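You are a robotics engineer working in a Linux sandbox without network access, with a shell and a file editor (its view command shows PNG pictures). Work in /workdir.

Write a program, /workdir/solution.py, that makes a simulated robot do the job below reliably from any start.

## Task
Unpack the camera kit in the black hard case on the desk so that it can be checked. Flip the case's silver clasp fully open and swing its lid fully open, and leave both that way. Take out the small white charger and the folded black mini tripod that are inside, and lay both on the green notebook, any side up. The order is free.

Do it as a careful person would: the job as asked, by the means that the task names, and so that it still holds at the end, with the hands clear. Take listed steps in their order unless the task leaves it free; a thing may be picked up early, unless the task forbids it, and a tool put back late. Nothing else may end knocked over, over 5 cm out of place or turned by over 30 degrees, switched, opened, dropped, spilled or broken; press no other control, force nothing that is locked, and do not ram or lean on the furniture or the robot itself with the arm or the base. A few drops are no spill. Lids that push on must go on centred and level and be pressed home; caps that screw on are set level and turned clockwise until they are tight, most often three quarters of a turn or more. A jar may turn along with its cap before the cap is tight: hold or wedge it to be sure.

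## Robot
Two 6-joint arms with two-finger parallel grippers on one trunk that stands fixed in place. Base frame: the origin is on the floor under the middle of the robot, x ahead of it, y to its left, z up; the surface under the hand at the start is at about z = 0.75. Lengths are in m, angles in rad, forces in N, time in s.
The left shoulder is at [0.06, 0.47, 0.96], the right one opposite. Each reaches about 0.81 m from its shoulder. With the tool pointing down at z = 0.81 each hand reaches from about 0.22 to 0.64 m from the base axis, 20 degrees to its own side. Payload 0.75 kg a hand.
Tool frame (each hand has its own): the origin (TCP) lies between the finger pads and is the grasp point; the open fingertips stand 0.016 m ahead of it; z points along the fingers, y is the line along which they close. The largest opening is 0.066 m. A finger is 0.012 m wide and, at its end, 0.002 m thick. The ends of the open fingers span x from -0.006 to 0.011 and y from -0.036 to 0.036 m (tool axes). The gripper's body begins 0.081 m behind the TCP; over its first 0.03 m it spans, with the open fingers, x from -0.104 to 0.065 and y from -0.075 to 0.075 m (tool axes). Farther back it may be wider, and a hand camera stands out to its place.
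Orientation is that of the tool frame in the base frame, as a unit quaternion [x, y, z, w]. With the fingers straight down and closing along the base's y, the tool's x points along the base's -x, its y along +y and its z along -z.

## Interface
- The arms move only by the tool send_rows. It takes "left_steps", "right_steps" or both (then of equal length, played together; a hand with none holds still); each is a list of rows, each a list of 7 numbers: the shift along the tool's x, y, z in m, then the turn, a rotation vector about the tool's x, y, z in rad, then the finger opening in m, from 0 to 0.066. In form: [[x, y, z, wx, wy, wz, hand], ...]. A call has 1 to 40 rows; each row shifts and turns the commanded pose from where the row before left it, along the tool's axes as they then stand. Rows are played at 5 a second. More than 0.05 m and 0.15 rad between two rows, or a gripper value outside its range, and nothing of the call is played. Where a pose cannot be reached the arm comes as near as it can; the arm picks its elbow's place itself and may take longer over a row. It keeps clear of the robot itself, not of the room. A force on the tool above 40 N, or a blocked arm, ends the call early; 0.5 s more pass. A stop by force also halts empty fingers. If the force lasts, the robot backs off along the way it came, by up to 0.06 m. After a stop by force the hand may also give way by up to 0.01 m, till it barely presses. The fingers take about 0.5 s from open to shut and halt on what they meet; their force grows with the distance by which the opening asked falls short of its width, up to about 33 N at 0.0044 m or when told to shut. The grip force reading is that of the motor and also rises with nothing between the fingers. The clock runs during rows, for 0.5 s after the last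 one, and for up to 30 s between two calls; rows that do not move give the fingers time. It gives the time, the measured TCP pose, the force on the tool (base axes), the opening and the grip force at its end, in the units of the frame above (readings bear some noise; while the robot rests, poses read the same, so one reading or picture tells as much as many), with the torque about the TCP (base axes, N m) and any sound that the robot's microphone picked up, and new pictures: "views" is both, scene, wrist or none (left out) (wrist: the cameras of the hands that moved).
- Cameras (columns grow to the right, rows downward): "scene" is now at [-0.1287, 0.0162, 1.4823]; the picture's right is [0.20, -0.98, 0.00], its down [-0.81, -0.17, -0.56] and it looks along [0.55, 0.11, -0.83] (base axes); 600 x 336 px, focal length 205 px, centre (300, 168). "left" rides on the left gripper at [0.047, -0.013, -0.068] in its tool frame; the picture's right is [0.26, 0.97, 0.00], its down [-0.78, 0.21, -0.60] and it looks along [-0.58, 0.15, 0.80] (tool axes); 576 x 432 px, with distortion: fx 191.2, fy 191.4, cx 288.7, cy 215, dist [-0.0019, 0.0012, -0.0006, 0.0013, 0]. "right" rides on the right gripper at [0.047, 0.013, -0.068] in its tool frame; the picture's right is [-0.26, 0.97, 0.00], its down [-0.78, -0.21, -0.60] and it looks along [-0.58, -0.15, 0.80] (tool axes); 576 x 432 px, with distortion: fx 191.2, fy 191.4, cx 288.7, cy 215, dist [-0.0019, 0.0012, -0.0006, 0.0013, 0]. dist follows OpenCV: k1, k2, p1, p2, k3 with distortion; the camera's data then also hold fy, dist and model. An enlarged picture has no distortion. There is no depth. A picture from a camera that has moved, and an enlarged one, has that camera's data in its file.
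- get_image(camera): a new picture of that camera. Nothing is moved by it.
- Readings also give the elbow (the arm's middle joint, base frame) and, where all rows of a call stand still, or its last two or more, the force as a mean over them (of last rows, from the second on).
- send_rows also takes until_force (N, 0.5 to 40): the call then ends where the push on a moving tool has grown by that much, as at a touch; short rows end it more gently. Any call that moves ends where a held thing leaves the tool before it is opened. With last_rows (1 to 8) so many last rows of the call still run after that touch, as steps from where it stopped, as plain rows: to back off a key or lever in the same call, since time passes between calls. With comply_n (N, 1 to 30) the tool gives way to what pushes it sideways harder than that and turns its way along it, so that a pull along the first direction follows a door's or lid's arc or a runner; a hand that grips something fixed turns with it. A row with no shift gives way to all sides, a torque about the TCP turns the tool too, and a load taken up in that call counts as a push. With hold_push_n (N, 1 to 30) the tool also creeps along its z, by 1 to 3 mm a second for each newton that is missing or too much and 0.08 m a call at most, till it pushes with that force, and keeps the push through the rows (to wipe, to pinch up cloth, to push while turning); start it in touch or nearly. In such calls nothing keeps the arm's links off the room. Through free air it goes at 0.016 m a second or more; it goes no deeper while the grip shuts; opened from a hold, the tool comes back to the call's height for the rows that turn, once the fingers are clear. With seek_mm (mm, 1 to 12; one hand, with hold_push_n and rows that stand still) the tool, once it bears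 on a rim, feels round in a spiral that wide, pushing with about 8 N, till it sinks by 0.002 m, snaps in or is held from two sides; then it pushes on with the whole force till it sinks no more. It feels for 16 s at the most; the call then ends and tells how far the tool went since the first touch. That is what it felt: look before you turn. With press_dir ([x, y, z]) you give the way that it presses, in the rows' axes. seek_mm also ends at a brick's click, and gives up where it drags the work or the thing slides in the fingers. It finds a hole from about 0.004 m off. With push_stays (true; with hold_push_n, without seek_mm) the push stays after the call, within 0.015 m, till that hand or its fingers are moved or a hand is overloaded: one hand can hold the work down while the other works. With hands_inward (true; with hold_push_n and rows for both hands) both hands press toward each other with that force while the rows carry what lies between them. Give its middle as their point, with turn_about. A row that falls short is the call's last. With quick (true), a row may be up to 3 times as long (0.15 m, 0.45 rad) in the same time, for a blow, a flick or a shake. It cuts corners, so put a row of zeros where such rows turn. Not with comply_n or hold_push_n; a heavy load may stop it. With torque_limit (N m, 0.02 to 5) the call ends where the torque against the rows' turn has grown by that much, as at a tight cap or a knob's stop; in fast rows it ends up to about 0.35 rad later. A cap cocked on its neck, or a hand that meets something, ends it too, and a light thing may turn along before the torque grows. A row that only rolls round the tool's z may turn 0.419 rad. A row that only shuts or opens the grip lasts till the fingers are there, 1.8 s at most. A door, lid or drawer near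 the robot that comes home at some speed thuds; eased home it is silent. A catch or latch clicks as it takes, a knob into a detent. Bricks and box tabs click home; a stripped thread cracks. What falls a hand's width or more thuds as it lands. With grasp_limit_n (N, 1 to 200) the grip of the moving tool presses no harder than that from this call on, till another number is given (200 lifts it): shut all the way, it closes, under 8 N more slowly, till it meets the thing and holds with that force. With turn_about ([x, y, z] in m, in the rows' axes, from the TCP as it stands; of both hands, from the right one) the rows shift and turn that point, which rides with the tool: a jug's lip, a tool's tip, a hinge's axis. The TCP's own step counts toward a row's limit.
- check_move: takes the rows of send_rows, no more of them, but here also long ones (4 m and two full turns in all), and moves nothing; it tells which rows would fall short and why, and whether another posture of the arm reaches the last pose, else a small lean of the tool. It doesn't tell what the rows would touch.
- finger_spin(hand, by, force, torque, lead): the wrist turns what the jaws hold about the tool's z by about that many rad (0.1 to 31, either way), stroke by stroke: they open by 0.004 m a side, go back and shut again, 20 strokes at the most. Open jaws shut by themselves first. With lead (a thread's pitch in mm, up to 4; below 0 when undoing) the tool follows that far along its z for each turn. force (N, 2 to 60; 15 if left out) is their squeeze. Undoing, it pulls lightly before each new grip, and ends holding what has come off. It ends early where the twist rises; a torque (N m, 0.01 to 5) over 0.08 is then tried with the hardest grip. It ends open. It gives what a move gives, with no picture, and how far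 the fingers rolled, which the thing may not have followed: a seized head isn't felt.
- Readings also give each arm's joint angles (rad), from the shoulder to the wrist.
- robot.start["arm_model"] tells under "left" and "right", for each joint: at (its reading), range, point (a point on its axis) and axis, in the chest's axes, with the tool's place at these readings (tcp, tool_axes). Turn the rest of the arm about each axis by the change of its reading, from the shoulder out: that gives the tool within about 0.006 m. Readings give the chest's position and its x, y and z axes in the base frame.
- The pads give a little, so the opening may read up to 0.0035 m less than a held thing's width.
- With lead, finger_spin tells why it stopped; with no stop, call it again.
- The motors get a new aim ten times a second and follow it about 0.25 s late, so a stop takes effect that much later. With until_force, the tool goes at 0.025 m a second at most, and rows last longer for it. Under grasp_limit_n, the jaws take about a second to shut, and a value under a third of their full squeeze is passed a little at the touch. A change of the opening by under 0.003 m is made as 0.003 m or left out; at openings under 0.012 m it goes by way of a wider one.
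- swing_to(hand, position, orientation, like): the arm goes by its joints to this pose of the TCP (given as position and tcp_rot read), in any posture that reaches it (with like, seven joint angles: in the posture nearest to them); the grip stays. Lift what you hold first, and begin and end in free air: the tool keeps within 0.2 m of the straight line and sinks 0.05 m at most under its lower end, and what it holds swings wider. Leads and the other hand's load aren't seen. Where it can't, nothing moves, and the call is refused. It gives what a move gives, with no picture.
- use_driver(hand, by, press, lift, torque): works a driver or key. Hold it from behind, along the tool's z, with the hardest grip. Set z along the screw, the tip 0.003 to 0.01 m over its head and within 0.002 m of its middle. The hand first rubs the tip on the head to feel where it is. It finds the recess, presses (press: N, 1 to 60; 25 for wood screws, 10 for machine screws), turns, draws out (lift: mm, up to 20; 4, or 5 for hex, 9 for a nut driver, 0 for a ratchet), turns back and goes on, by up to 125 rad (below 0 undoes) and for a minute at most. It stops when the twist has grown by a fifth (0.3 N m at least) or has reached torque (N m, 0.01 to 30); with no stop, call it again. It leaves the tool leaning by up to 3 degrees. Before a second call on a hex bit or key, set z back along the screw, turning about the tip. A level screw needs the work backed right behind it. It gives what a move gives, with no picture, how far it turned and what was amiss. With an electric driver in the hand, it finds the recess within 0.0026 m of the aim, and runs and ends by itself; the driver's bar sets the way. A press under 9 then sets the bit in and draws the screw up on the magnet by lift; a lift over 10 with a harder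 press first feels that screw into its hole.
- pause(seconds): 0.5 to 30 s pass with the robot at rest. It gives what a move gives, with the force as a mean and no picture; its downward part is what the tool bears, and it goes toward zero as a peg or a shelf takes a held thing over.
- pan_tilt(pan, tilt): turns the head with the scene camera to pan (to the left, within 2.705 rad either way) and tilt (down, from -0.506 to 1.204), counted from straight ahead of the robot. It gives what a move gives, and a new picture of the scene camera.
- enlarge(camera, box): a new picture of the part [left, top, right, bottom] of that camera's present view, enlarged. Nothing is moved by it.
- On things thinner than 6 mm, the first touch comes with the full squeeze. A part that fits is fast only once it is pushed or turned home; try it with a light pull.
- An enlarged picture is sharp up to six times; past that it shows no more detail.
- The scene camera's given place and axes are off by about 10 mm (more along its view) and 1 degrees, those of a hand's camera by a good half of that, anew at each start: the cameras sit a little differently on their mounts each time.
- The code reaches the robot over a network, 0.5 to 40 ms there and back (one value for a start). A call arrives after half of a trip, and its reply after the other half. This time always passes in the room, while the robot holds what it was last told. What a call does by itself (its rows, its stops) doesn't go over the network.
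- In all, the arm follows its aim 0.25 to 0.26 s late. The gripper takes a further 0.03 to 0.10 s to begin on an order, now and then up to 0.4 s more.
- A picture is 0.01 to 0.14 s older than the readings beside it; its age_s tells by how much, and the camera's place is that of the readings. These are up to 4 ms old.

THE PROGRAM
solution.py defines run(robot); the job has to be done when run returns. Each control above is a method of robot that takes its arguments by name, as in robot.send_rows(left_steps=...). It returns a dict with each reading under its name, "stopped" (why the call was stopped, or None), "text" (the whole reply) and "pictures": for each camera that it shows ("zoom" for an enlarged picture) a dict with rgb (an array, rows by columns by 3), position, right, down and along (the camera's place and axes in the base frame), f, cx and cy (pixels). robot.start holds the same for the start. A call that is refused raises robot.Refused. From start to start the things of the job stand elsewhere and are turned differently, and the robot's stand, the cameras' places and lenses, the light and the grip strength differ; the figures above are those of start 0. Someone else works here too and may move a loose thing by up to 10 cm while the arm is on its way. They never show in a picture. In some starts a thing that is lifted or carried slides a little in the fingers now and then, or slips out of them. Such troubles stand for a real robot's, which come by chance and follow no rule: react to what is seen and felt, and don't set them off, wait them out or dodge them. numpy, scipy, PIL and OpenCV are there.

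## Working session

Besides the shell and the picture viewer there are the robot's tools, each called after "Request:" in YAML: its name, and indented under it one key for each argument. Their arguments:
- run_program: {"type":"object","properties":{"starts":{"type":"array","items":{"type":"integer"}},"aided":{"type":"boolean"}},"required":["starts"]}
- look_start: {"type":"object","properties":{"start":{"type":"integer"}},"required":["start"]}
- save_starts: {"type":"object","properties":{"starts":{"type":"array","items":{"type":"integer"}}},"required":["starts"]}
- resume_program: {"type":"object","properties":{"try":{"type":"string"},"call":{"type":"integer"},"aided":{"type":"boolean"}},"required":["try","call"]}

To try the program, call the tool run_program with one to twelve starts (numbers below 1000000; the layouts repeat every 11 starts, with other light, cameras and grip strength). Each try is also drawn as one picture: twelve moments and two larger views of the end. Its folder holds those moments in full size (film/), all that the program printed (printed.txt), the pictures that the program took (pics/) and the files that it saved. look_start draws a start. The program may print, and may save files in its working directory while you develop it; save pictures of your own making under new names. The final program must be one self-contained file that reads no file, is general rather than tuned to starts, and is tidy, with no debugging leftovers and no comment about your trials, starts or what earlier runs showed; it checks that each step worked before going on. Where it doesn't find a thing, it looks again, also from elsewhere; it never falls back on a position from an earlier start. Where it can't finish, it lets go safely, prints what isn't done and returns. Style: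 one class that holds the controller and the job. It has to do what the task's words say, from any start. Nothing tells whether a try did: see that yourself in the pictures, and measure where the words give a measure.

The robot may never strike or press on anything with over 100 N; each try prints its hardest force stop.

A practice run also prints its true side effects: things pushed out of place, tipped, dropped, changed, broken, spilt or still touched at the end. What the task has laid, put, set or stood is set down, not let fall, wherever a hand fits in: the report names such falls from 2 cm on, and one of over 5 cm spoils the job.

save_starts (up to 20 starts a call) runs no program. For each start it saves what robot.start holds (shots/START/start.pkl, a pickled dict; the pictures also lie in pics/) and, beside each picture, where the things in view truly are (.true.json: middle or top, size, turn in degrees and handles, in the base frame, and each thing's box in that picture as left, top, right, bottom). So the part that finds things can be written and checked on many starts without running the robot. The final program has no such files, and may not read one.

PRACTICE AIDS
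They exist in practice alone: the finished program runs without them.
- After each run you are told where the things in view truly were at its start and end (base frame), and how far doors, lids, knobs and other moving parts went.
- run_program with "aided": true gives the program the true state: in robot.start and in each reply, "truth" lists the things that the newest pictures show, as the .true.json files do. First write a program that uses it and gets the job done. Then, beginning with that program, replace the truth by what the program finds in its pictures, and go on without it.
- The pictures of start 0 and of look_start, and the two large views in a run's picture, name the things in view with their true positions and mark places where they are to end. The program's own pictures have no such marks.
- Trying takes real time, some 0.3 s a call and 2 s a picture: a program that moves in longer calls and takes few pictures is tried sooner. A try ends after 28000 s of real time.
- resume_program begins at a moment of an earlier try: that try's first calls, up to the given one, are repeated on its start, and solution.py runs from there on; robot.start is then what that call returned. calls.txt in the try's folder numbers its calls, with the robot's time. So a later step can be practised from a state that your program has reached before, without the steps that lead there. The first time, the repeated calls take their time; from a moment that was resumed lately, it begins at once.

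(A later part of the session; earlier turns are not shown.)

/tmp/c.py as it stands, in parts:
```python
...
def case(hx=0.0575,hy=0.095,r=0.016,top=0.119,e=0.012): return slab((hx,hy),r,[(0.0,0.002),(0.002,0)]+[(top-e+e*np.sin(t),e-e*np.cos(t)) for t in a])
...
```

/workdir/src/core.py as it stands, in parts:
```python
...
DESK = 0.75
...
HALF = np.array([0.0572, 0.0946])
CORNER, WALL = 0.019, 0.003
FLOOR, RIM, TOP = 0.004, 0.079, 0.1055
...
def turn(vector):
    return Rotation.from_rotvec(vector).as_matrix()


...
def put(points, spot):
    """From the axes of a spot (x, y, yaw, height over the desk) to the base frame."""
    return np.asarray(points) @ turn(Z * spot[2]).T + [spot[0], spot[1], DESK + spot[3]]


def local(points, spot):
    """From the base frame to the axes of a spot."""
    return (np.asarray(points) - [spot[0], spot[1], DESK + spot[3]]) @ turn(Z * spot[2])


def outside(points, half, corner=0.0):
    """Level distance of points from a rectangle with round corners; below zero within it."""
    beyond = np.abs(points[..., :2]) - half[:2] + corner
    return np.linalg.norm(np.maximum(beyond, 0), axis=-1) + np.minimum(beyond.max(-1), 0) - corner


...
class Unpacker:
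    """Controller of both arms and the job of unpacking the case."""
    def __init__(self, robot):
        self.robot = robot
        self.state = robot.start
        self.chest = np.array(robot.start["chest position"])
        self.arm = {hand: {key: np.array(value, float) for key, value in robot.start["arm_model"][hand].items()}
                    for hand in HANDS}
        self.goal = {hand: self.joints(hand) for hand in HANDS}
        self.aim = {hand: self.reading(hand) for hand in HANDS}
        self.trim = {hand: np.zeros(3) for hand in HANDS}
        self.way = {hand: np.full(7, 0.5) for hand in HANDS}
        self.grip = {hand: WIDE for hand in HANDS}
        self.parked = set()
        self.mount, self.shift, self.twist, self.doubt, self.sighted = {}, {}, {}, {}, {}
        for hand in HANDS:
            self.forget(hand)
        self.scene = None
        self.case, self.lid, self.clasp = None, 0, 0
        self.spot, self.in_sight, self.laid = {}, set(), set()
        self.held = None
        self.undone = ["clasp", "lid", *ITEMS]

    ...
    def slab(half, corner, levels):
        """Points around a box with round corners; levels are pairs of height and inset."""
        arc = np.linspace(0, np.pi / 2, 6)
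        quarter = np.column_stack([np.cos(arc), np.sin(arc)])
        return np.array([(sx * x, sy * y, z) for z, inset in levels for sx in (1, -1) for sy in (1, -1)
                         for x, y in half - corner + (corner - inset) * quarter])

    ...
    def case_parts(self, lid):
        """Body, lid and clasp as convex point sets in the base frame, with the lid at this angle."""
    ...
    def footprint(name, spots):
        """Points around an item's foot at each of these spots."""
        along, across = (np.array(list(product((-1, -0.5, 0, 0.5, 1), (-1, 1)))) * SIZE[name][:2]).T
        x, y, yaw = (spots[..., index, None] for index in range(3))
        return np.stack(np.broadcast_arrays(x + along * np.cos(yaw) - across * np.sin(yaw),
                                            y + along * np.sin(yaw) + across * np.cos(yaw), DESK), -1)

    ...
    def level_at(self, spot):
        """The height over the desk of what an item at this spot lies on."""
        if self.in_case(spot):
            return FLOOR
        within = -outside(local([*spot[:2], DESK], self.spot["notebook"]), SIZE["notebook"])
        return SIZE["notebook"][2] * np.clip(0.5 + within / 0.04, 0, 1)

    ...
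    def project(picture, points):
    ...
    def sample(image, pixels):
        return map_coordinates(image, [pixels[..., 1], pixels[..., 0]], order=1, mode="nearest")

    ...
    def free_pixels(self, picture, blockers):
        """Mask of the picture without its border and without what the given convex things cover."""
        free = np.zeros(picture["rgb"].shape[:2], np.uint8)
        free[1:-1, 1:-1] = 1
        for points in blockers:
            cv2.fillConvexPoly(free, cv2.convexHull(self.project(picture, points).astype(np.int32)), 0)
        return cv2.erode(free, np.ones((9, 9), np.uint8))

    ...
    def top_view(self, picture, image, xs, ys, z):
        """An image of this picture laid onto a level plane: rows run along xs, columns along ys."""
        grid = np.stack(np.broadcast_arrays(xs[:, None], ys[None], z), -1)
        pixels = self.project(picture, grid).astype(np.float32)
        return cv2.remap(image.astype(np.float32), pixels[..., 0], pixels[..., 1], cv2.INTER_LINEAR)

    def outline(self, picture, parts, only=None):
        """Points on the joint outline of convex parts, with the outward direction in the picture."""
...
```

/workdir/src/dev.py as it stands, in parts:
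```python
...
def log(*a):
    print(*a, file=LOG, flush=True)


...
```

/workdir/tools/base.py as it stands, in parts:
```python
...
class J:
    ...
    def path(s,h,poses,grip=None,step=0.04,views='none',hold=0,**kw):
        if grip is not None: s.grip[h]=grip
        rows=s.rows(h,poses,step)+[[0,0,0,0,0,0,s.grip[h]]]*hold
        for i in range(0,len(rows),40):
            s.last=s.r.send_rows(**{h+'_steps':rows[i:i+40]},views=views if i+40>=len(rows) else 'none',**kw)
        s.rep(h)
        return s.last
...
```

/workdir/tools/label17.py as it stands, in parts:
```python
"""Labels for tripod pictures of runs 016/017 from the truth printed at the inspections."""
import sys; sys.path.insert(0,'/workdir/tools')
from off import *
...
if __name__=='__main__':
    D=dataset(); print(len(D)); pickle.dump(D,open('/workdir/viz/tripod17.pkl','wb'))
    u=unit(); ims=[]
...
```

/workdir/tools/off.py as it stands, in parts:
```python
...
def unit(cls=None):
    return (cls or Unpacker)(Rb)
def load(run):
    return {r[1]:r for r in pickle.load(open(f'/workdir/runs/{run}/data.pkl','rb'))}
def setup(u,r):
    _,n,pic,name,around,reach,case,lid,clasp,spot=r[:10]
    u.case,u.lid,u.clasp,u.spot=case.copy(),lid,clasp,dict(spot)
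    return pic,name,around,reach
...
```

```bash
cd /workdir; cat > /tmp/t5.py <<'EOF'
import sys,time; sys.path.insert(0,'/workdir/tools')
from off import *
from multiprocessing import Pool
cv2.setNumThreads(1)
D=pickle.load(open('viz/tripod17.pkl','rb'))
class V(Unpacker):
    def thing_parts(self,name):
        if name!='tripod': return Unpacker.thing_parts(self,name)
        L,H,B=self.P['L'],self.P['H'],self.P['B']
        legs, hub = [(-11, L), (56, L)], [(-36, 7), (-30, H), (-10, H)]
        ball = [(-59, 4), (-55,B-1.5), (-49, B), (-43, B-3), (-35, 4)]
        around = np.linspace(0, 2 * np.pi, 12, endpoint=False)
        return [np.array([(x, radius * np.cos(a), 13 + radius * np.sin(a)) for x, radius in rod for a in around]) / 1000
                for rod in (legs, hub, ball)]
    def scores(self,picture,xs,ys,level):
        P=self.P
        above = {"position": 2 * Z, "right": X, "down": -Y, "along": -Z, "f": 4000, "cx": 400, "cy": 400, "free": np.ones((800, 800))}
        points, normals = self.outline(above, self.thing_parts('tripod'))
        points=points[:,:2]; normals=normals*[1,-1]
        w=np.where(points[:,0]<-0.01,P['head'],1.0)
        if P['ring']:
            ring=np.array([(-0.0135+s*0.0018,y,-s,0) for s in (-1,1) for y in np.linspace(-0.008,0.008,9)])
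            points=np.vstack([points,ring[:,:2]]); normals=np.vstack([normals,ring[:,2:]]); w=np.r_[w,[P['ring']]*len(ring)]
        cell=xs[1]-xs[0]; pad=int(np.linalg.norm(points,axis=1).max()/cell)+2
        wide = [line[0] + cell * np.arange(-pad, len(line) + pad) for line in (xs, ys)]
        light=picture['rgb'].astype(np.float32).mean(2)
        ev=0.3*np.log(cv2.GaussianBlur(light,(0,0),0.8)+0.1*(np.percentile(light,70)+1))
        z=DESK+level+0.013
        image,seen=(self.top_view(picture,l,*wide,z) for l in (ev,picture['free']))
        image=cv2.GaussianBlur(image,(0,0),P['pre'])-P['hp']*cv2.GaussianBlur(image,(0,0),P['sig'])
        slope=np.dstack(np.gradient(image,cell*1000))
        slope*=((seen>=1)/np.maximum(np.linalg.norm(slope,axis=2),P['lim']))[...,None]
        if P['post']: slope=cv2.GaussianBlur(slope,(0,0),P['post'])
        slope=slope.astype(np.float32)
        yaws=np.radians(np.arange(0,360,P['dy'])); out=[]
        for yaw in yaws:
            R=turn(Z*yaw)[:2,:2].T
            t=np.zeros((2*pad+1,2*pad+1,2),np.float32)
            np.add.at(t,tuple((np.rint(points@R/cell).astype(int)+pad).T),(normals@R)*w[:,None]/w.sum())
            out.append(cv2.matchTemplate(slope,t,cv2.TM_CCORR))
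        out=np.array(out)
        return out.max(0),yaws[out.argmax(0)]
def one(a):
    P,i=a; run,n,r,s=D[i]; u=unit(V); u.P=P
    picture,name,around,reach=setup(u,r)
    s=s.copy(); s[3]=u.level_at(s)
    inside=around is None
    if inside:
        around, reach = u.case, 0.09
        free = 1 - u.free_pixels(picture, [put(u.slab(HALF, CORNER, [(RIM, 0.009)]), u.case)])
    else:
        free = u.free_pixels(picture, u.case_parts(u.lid))
    picture = {**picture, "free": picture["free"] * free}
    px=u.project(picture,put([[x,0,0.013] for x in np.linspace(-0.055,0.055,12)],s))
    vis=u.sample(picture['free'],px).mean()*(not inside or np.linalg.norm(picture['position'][:2]-u.case[:2])<0.13)
    xs, ys = (middle + np.arange(-reach, reach, P['cell']) for middle in around[:2])
    sc,yaws=u.scores(picture,xs,ys,FLOOR if inside else around[3])
    if inside:
        spots = np.stack(np.broadcast_arrays(xs[:, None], ys[None], yaws), -1)
        sc[outside(local(u.footprint(name, spots), u.case), HALF).max(-1) > 0.002] = 0
    a,b=np.unravel_index(sc.argmax(),sc.shape)
    e=local([xs[a],ys[b],DESK],s)[:2]*1000; ey=(np.degrees(yaws[a,b]-s[2])+180)%360-180
    top=sc[a,b]
    q=local(np.stack(np.broadcast_arrays(xs[:,None],ys[None],DESK),-1),s)
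    sc[(np.abs(q[...,1])<0.03)&(np.abs(q[...,0])<0.08)]=0
    return [i,vis,inside,*e,ey,top,sc.max()]
base=dict(L=12.5,H=14,B=10,head=1,ring=1,pre=0.5,hp=0.7,sig=4,lim=0.015,post=0,dy=3,cell=0.00125)
variants=eval(sys.argv[1])
idx=[i for i in range(len(D)) if (D[i][2][4] is None)==(sys.argv[2]=='in')][::int(sys.argv[3])]
np.set_printoptions(suppress=True,linewidth=200)
with Pool() as pool:
    for v in variants:
        P={**base,**v}; t0=time.time()
        R=np.array(pool.map(one,[(P,i) for i in idx]),float)
        g=R[R[:,1]>0.7]
        k=1 if sys.argv[2]=='in' else 5
        bad=(np.abs(g[:,4])>3*k)|(np.abs(g[:,3])>6*k)|(np.abs(g[:,5])>5*k)
        print(v,len(g),'bad',bad.sum(),'flip',(np.abs(g[:,5])>90).sum(),'med',np.median(np.abs(g[:,3:6]),0).round(1),'score',np.percentile(g[:,6],[0,5,25,50]).round(2),'false',np.percentile(R[:,7],[50,95,100]).round(2),'%.0fs'%(time.time()-t0),flush=True)
        if len(variants)==1:
            for x in g[bad]: print(D[int(x[0])][:2],x[1:].round(2))
EOF
time python /tmp/t5.py "[{},dict(ring=0),dict(ring=2),dict(hp=0),dict(hp=1),dict(lim=0.008),dict(lim=0.03),dict(post=0.8),dict(head=2,ring=2),dict(L=12),dict(L=13.2)]" in 2
```

```text
{} 85 bad 8 flip 3 med [1.9 0.9 1.8] score [0.42 0.52 0.59 0.65] false [0.41 0.55 0.58] 23s
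{'ring': 0} 85 bad 18 flip 10 med [1.6 0.8 1.8] score [0.46 0.56 0.63 0.66] false [0.44 0.6  0.62] 22s
{'ring': 2} 85 bad 6 flip 1 med [2.  0.9 1.8] score [0.39 0.52 0.61 0.67] false [0.39 0.51 0.55] 22s
{'hp': 0} 85 bad 9 flip 2 med [1.9 0.9 1.6] score [0.49 0.58 0.64 0.69] false [0.46 0.55 0.6 ] 22s
{'hp': 1} 85 bad 12 flip 6 med [2.  0.9 1.8] score [0.39 0.5  0.57 0.64] false [0.42 0.54 0.57] 23s
{'lim': 0.008} 85 bad 24 flip 18 med [2.5 1.1 1.9] score [0.48 0.58 0.63 0.67] false [0.51 0.65 0.67] 22s
{'lim': 0.03} 85 bad 5 flip 2 med [1.9 0.9 1.8] score [0.37 0.45 0.53 0.6 ] false [0.28 0.39 0.42] 22s
{'post': 0.8} 85 bad 20 flip 12 med [2.5 0.9 1.8] score [0.38 0.43 0.49 0.54] false [0.34 0.49 0.52] 22s
{'head': 2, 'ring': 2} 85 bad 10 flip 6 med [1.9 0.7 1.8] score [0.44 0.51 0.55 0.61] false [0.37 0.51 0.52] 24s
{'L': 12} 85 bad 22 flip 13 med [2.2 0.9 1.9] score [0.43 0.47 0.57 0.62] false [0.41 0.55 0.58] 24s
{'L': 13.2} 85 bad 6 flip 2 med [1.9 0.9 1.8] score [0.45 0.52 0.61 0.65] false [0.41 0.54 0.57] 21s
real	4m7.828s
user	7m42.310s
sys	0m4.914s
```

```bash
cd /workdir; time python /tmp/t5.py "[dict(lim=0.03,ring=2,L=13),dict(lim=0.03,ring=3,L=13,hp=0),dict(lim=0.03,ring=2,L=13,hp=0),dict(lim=0.05,ring=2,L=13,hp=0),dict(lim=0.05,ring=2,L=13),dict(lim=0.03,ring=2,L=13,hp=0,pre=0.01),dict(lim=0.03,ring=2,L=13,hp=0,cell=0.0015,dy=4,pre=0.01)]" in 2
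```

```text
{'lim': 0.03, 'ring': 2, 'L': 13} 85 bad 3 flip 0 med [2.1 0.8 1.8] score [0.4  0.51 0.58 0.62] false [0.26 0.36 0.38] 21s
{'lim': 0.03, 'ring': 3, 'L': 13, 'hp': 0} 85 bad 2 flip 0 med [2.1 0.8 1.8] score [0.48 0.59 0.65 0.68] false [0.26 0.36 0.4 ] 22s
{'lim': 0.03, 'ring': 2, 'L': 13, 'hp': 0} 85 bad 2 flip 0 med [2.  0.9 1.8] score [0.44 0.58 0.63 0.67] false [0.28 0.38 0.43] 21s
{'lim': 0.05, 'ring': 2, 'L': 13, 'hp': 0} 85 bad 4 flip 0 med [2.1 0.8 1.8] score [0.35 0.5  0.55 0.59] false [0.18 0.29 0.34] 21s
{'lim': 0.05, 'ring': 2, 'L': 13} 85 bad 4 flip 0 med [2.1 0.9 1.6] score [0.31 0.43 0.49 0.54] false [0.17 0.28 0.31] 22s
{'lim': 0.03, 'ring': 2, 'L': 13, 'hp': 0, 'pre': 0.01} 85 bad 3 flip 1 med [2.  0.8 1.8] score [0.47 0.58 0.63 0.67] false [0.29 0.39 0.44] 22s
{'lim': 0.03, 'ring': 2, 'L': 13, 'hp': 0, 'cell': 0.0015, 'dy': 4, 'pre': 0.01} 85 bad 2 flip 0 med [2.1 0.9 2.4] score [0.45 0.54 0.6  0.65] false [0.28 0.36 0.41] 13s
real	2m22.463s
user	4m26.066s
sys	0m2.607s
```

```bash
cd /workdir; python /tmp/t5.py "[dict(lim=0.03,ring=3,L=13,hp=0)]" in 1;  python /tmp/t5.py "[dict(lim=0.03,ring=3,L=13,hp=0)]" out 1
```

```text
{'lim': 0.03, 'ring': 3, 'L': 13, 'hp': 0} 171 bad 7 flip 0 med [2.  0.8 1.8] score [0.42 0.59 0.64 0.69] false [0.26 0.36 0.4 ] 43s
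('017_start1', 90) [ 1.    1.    6.41 12.42 -5.31  0.42  0.18]
('017_start3', 62) [ 1.    1.    6.58 -0.25 -1.1   0.58  0.36]
('017_start3', 84) [ 0.92  1.    1.98 -5.63 -1.47  0.59  0.2 ]
('017_start7', 71) [ 0.92  1.    2.09 -5.91 -3.31  0.61  0.16]
('017_start7', 118) [ 0.83  1.    2.21 -8.41 -0.31  0.61  0.16]
('017_start7', 134) [ 0.83  1.    2.09 -5.91 -3.34  0.62  0.17]
('017_start7', 143) [ 0.75  1.    2.15 -7.16 -3.34  0.61  0.13]
{'lim': 0.03, 'ring': 3, 'L': 13, 'hp': 0} 41 bad 0 flip 0 med [2.8 3.8 1.8] score [0.58 0.62 0.71 0.8 ] false [0.33 0.46 0.62] 23s
```

```bash
cd /workdir; cp src/core.py tools/core4.py; grep -n -B14 -A12 "STOP" runs/017_start1/log.txt | cut -c1-260 | grep -v "register\|shift" | head -70
```

```text
80-  v027 notice pick charger inside [326.9 168.   87.9   4. ] m1.00 1.00 0.40
81-  v028 notice pick tripod inside [381.2 137.9  85.9   4. ] m0.67 0.62 0.33
82-  grasp left {'quarter': 3.0, 'lean': 0.0, 'pitch': 8.0, 'slide': 0.0, 'bite': 0.002, 'opening': 0.066} clear 0.0121
83-   move pick left err [-0.1 -0.3  1.5] F [8.9, -6.8, -2.4] open 0.066 q [1.6 1.2 0.7] 
86-  v030 notice pick charger inside [327.1 167.8  87.7   4. ] m1.00 0.98 0.50
87-  v031 notice pick tripod inside [379.7 139.3  84.6   4. ] m0.66 0.52
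88-  grasp left {'quarter': 3.0, 'lean': 0.0, 'pitch': 8.0, 'slide': 0.0, 'bite': 0.002, 'opening': 0.066} clear 0.0126
89-   move pick left err [-1.5 -0.4 -1.2] F [2.0, -1.7, 4.2] open 0.066 q [1.7 1.  0.7] 
90-   stroke pick left err [-2.3 -0.  -1.5] F [2.8, -1.3, 4.9] open 0.066 q [1.7 0.9 0.7] 
91-  picked 0.0419 33.1
92:STOP time: 162.8
93-left_position: [0.3495, 0.1568, 0.805]
94-left_tcp_rot: [0.017, 0.998, -0.009, -0.053]
95-left_force: [5.3, -4.8, 1.0]
96-left_wrist_torque: [0.21, 0.26, -0.01]
97-left_opening: 0.0
98-left_gripper_force: 25.8
99-left_joint angles: [0.784, 0.529, 0.0, 1.707, 0.105, 0.972, 0.686]
100-left_elbow: [0.2039, 0.327, 1.189]
101-right_position: [0.2736, -0.4183, 1.096]
102-right_tcp_rot: [-0.002, 1.0, -0.003, -0.009]
103-right_force: [-0.5, -0.6, -0.6]
104-right_wrist_torque: [0.07, -0.04, 0.02]
--
269-  grasp left {'quarter': 0.0, 'lean': 0.0, 'pitch': 0.0, 'slide': 0.0, 'bite': 0.0085, 'opening': 0.032} clear 0.0056
270-   move pick left err [-1.  -0.3  1.5] F [7.8, -9.0, 0.8] open 0.0659 q [1.5 1.2 2.3] 
273-  v088 notice pick tripod inside [353.5 153.5  83.8   4. ] m0.65 0.40 0.20
274-  grasp left {'quarter': 0.0, 'lean': 0.0, 'pitch': -8.0, 'slide': 0.0, 'bite': 0.0085, 'opening': 0.038} clear 0.0056
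275-   move pick left err [ 0.6 -0.9 -0. ] F [7.9, -8.6, -1.7] open 0.0659 q [1.5 1.2 2.4] 
278-  v090 notice pick tripod inside [353.6 153.9  84.5   4. ] m0.63 0.41
279-  grasp left {'quarter': 0.0, 'lean': 0.0, 'pitch': -8.0, 'slide': 0.0, 'bite': 0.0085, 'opening': 0.038} clear 0.0057
280-   move pick left err [-0.6  1.4 -0.5] F [-3.0, 1.7, -7.2] open 0.0379 q [1.6 1.  2.4] 
281-   stroke pick left err [1.3 0.8 1.4] F [1.2, -1.7, 6.2] open 0.0379 q [1.6 1.  2.4] 
282-  picked 0.0214 33.2
283:STOP time: 367.6
284-left_position: [0.3694, 0.1406, 0.8023]
285-left_tcp_rot: [-0.672, 0.737, 0.033, 0.056]
286-left_force: [4.4, -5.9, 0.0]
287-left_mean force: [-0.53, 1.22, -8.88]
288-left_wrist_torque: [0.19, 0.28, 0.05]
289-left_opening: 0.0
290-left_gripper_force: 26.1
291-left_joint angles: [0.864, 0.606, 0.0, 1.578, -0.126, 1.031, 2.412]
292-left_elbow: [0.2029, 0.3031, 1.1731]
293-right_position: [0.274, -0.4183, 1.0961]
294-right_tcp_rot: [-0.004, 1.0, -0.005, -0.009]
295-right_force: [0.8, -0.5, 0.2]
```

```bash
cd /workdir; grep -n -B8 -A8 "out of the left" runs/017_start8/log.txt | cut -c1-220 | head -50; echo; grep -n "rest \|grasp \|^inspect\|Error:\|picked" runs/017_start10/log.txt | cut -c1-200 | head -50
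```

```text
179-   stroke set_down left err [0.  0.2 5.2] F [-0.6, 1.9, 14.9] open 0.0207 q [0.7 1.4 2.8] 
180-TROUBLE step=0.012)
181-    ~~~~~~~~~~~^^^^^^^^^^^^^^^^^^^^^^^^^^^^^^^^^^^^^^^^^^^^^^^^^^^^^^^^^^^^^^^^^^^^^^^^^^^^^^^^^^^^^^^^^^^^
182-  File "solution.py", line 1076, in stroke
183-    super().stroke(hand, poses, step)
184-    ~~~~~~~~~~~~~~^^^^^^^^^^^^^^^^^^^
185-  File "solution.py", line 206, in stroke
186-    raise RuntimeError(f"a pose is out of the {hand} arm's reach")
187:RuntimeError: a pose is out of the left arm's reach
188-
189-   stroke let_go left err [  1.1   2.4 -10.1] F [-9.4, 27.5, -0.6] open 0.0343 q [0.4 1.8 2.8] 
190-   stroke park left err [ 4.9 -3.8 -2.6] F [10.7, -18.8, 6.4] open 0.0343 q [1.2 1.9 2.6] 
191-  v063 track_case x [   -0.     -0.      1.9    -5.9 -1343.2] sd [  0.6   0.7   6.9   2.9 626.5] share 0.88
192-  v064 track_case x [ -0.   -0.   -0.9  -6.  -30.7] sd [  0.4   0.5   4.5   2.  400.4] share 0.82
193-  v065 notice find_notebook notebook  [ 339.9 -288.4   41.1    0. ] m1.00 0.65
194-  v066 notice inspect charger  [ 365.3 -248.    39.9   13. ] m1.00 0.69 0.34
195-  v067 notice inspect tripod  [259.  -51.2  90.1   0. ] m0.91 0.72

6:inspect ['clasp', 'lid', 'charger', 'tripod'] case [352.9 151.    0.9   0. ] lid 0.0 clasp 0 {}
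30:inspect ['lid', 'charger', 'tripod'] case [353.8 155.1   1.1   0. ] lid 0.0 clasp 102 {}
70:inspect ['charger', 'tripod'] case [354.  157.8   1.7   0. ] lid 114.4 clasp 100 {}
76:  grasp left {'quarter': 3.0, 'lean': 0.0, 'pitch': 8.0, 'slide': 0.0, 'bite': 0.002, 'opening': 0.066} clear 0.0124
82:  grasp left {'quarter': 3.0, 'lean': 0.0, 'pitch': 8.0, 'slide': 0.0, 'bite': 0.002, 'opening': 0.066} clear 0.0124
88:  grasp left {'quarter': 3.0, 'lean': 0.0, 'pitch': 8.0, 'slide': 0.0, 'bite': 0.002, 'opening': 0.066} clear 0.0131
91:  picked 0.0425 32.6
94:  rest left [270. -40. 105.  13.] book 0.036 desk 0.000 spare 0.037 0.114
105:inspect ['tripod'] case [354.  157.7   1.7   0. ] lid 114.5 clasp 100 {'charger': 0.036}
111:  grasp left {'quarter': 2.0, 'lean': -18.0, 'pitch': 0.0, 'slide': 0.0, 'bite': 0.0036, 'opening': 0.032} clear -0.0006
116:  grasp left {'quarter': 2.0, 'lean': -18.0, 'pitch': 0.0, 'slide': 0.0, 'bite': 0.0036, 'opening': 0.032} clear -0.0006
121:  grasp left {'quarter': 2.0, 'lean': -18.0, 'pitch': 0.0, 'slide': 0.0, 'bite': 0.0036, 'opening': 0.032} clear -0.0006
124:  picked 0.0213 33.0
128:  grasp left {'quarter': 2.0, 'lean': 0.0, 'pitch': 0.0, 'slide': 0.0, 'bite': 0.0085, 'opening': 0.038} clear 0.0075
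133:  grasp left {'quarter': 2.0, 'lean': -6.0, 'pitch': 0.0, 'slide': 0.0, 'bite': 0.0065, 'opening': 0.038} clear 0.0063
138:  grasp left {'quarter': 2.0, 'lean': -6.0, 'pitch': 0.0, 'slide': 0.0, 'bite': 0.0065, 'opening': 0.038} clear 0.0061
141:  picked 0.0204 33.2
148:    rest = self.plan_rest(hand, name, grasp, desk)
153:RuntimeError: there is no room for the tripod
164:inspect ['tripod'] case [355.7 157.7   2.    0. ] lid 114.5 clasp 100 {'charger': 0.035}
170:  grasp left {'quarter': 2.0, 'lean': -6.0, 'pitch': 0.0, 'slide': 0.0, 'bite': 0.0065, 'opening': 0.038} clear 0.0068
175:  grasp left {'quarter': 2.0, 'lean': -12.0, 'pitch': 0.0, 'slide': 0.0, 'bite': 0.0045, 'opening': 0.038} clear 0.0047
185:    grasp = self.pick(hand, name)
190:RuntimeError: the left hand does not see the tripod
198:inspect ['tripod'] case [355.7 157.8   2.    0. ] lid 114.4 clasp 102 {'charger': 0.035}
204:  grasp left {'quarter': 2.0, 'lean': -6.0, 'pitch': 0.0, 'slide': 0.0, 'bite': 0.0065, 'opening': 0.038} clear 0.0057
209:  grasp left {'quarter': 2.0, 'lean': -12.0, 'pitch': 0.0, 'slide': 0.0, 'bite': 0.0052, 'opening': 0.032} clear 0.0067
214:  grasp left {'quarter': 2.0, 'lean': -6.0, 'pitch': 0.0, 'slide': 0.0, 'bite': 0.0065, 'opening': 0.038} clear 0.0045
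217:  picked 0.0213 32.7
224:    rest = self.plan_rest(hand, name, grasp, desk)
229:RuntimeError: there is no room for the tripod
240:inspect ['tripod'] case [358.2 157.9   1.9   0. ] lid 114.7 clasp 102 {'charger': 0.035}
246:  grasp left {'quarter': 0.0, 'lean': 0.0, 'pitch': 0.0, 'slide': 0.0, 'bite': 0.0085, 'opening': 0.032} clear 0.0056
251:  grasp left {'quarter': 0.0, 'lean': 0.0, 'pitch': -16.0, 'slide': 0.0, 'bite': 0.0085, 'opening': 0.032} clear 0.0041
261:    grasp = self.pick(hand, name)
266:RuntimeError: the left hand does not see the tripod
274:inspect ['tripod'] case [358.1 158.1   1.9   0. ] lid 114.4 clasp 98 {'charger': 0.035}
280:  grasp left {'quarter': 0.0, 'lean': 0.0, 'pitch': 0.0, 'slide': 0.0, 'bite': 0.0085, 'opening': 0.032} clear 0.0056
285:  grasp left {'quarter': 0.0, 'lean': 6.0, 'pitch': 0.0, 'slide': 0.0, 'bite': 0.0068, 'opening': 0.032} clear 0.0052
295:    grasp = self.pick(hand, name)
300:RuntimeError: the left hand does not see the tripod
308:inspect ['tripod'] case [358.1 158.2   1.9   0. ] lid 114.4 clasp 100 {'charger': 0.035}
314:  grasp left {'quarter': 0.0, 'lean': 0.0, 'pitch': 0.0, 'slide': 0.0, 'bite': 0.0085, 'opening': 0.032} clear 0.0056
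324:    grasp = self.pick(hand, name)
329:RuntimeError: the left hand does not see the tripod
336:inspect ['tripod'] case [358.1 158.    1.9   0. ] lid 114.6 clasp 100 {'charger': 0.036}
352:  grasp left {'quarter': 2.0, 'lean': -6.0, 'pitch': 0.0, 'slide': 0.0, 'bite': 0.0068, 'opening': 0.032} clear 0.0038
357:  grasp left {'quarter': 2.0, 'lean': -6.0, 'pitch': 0.0, 'slide': 0.0, 'bite': 0.0068, 'opening': 0.032} clear 0.0037
367:    grasp = self.pick(hand, name)
372:RuntimeError: the left hand does not see the tripod
```

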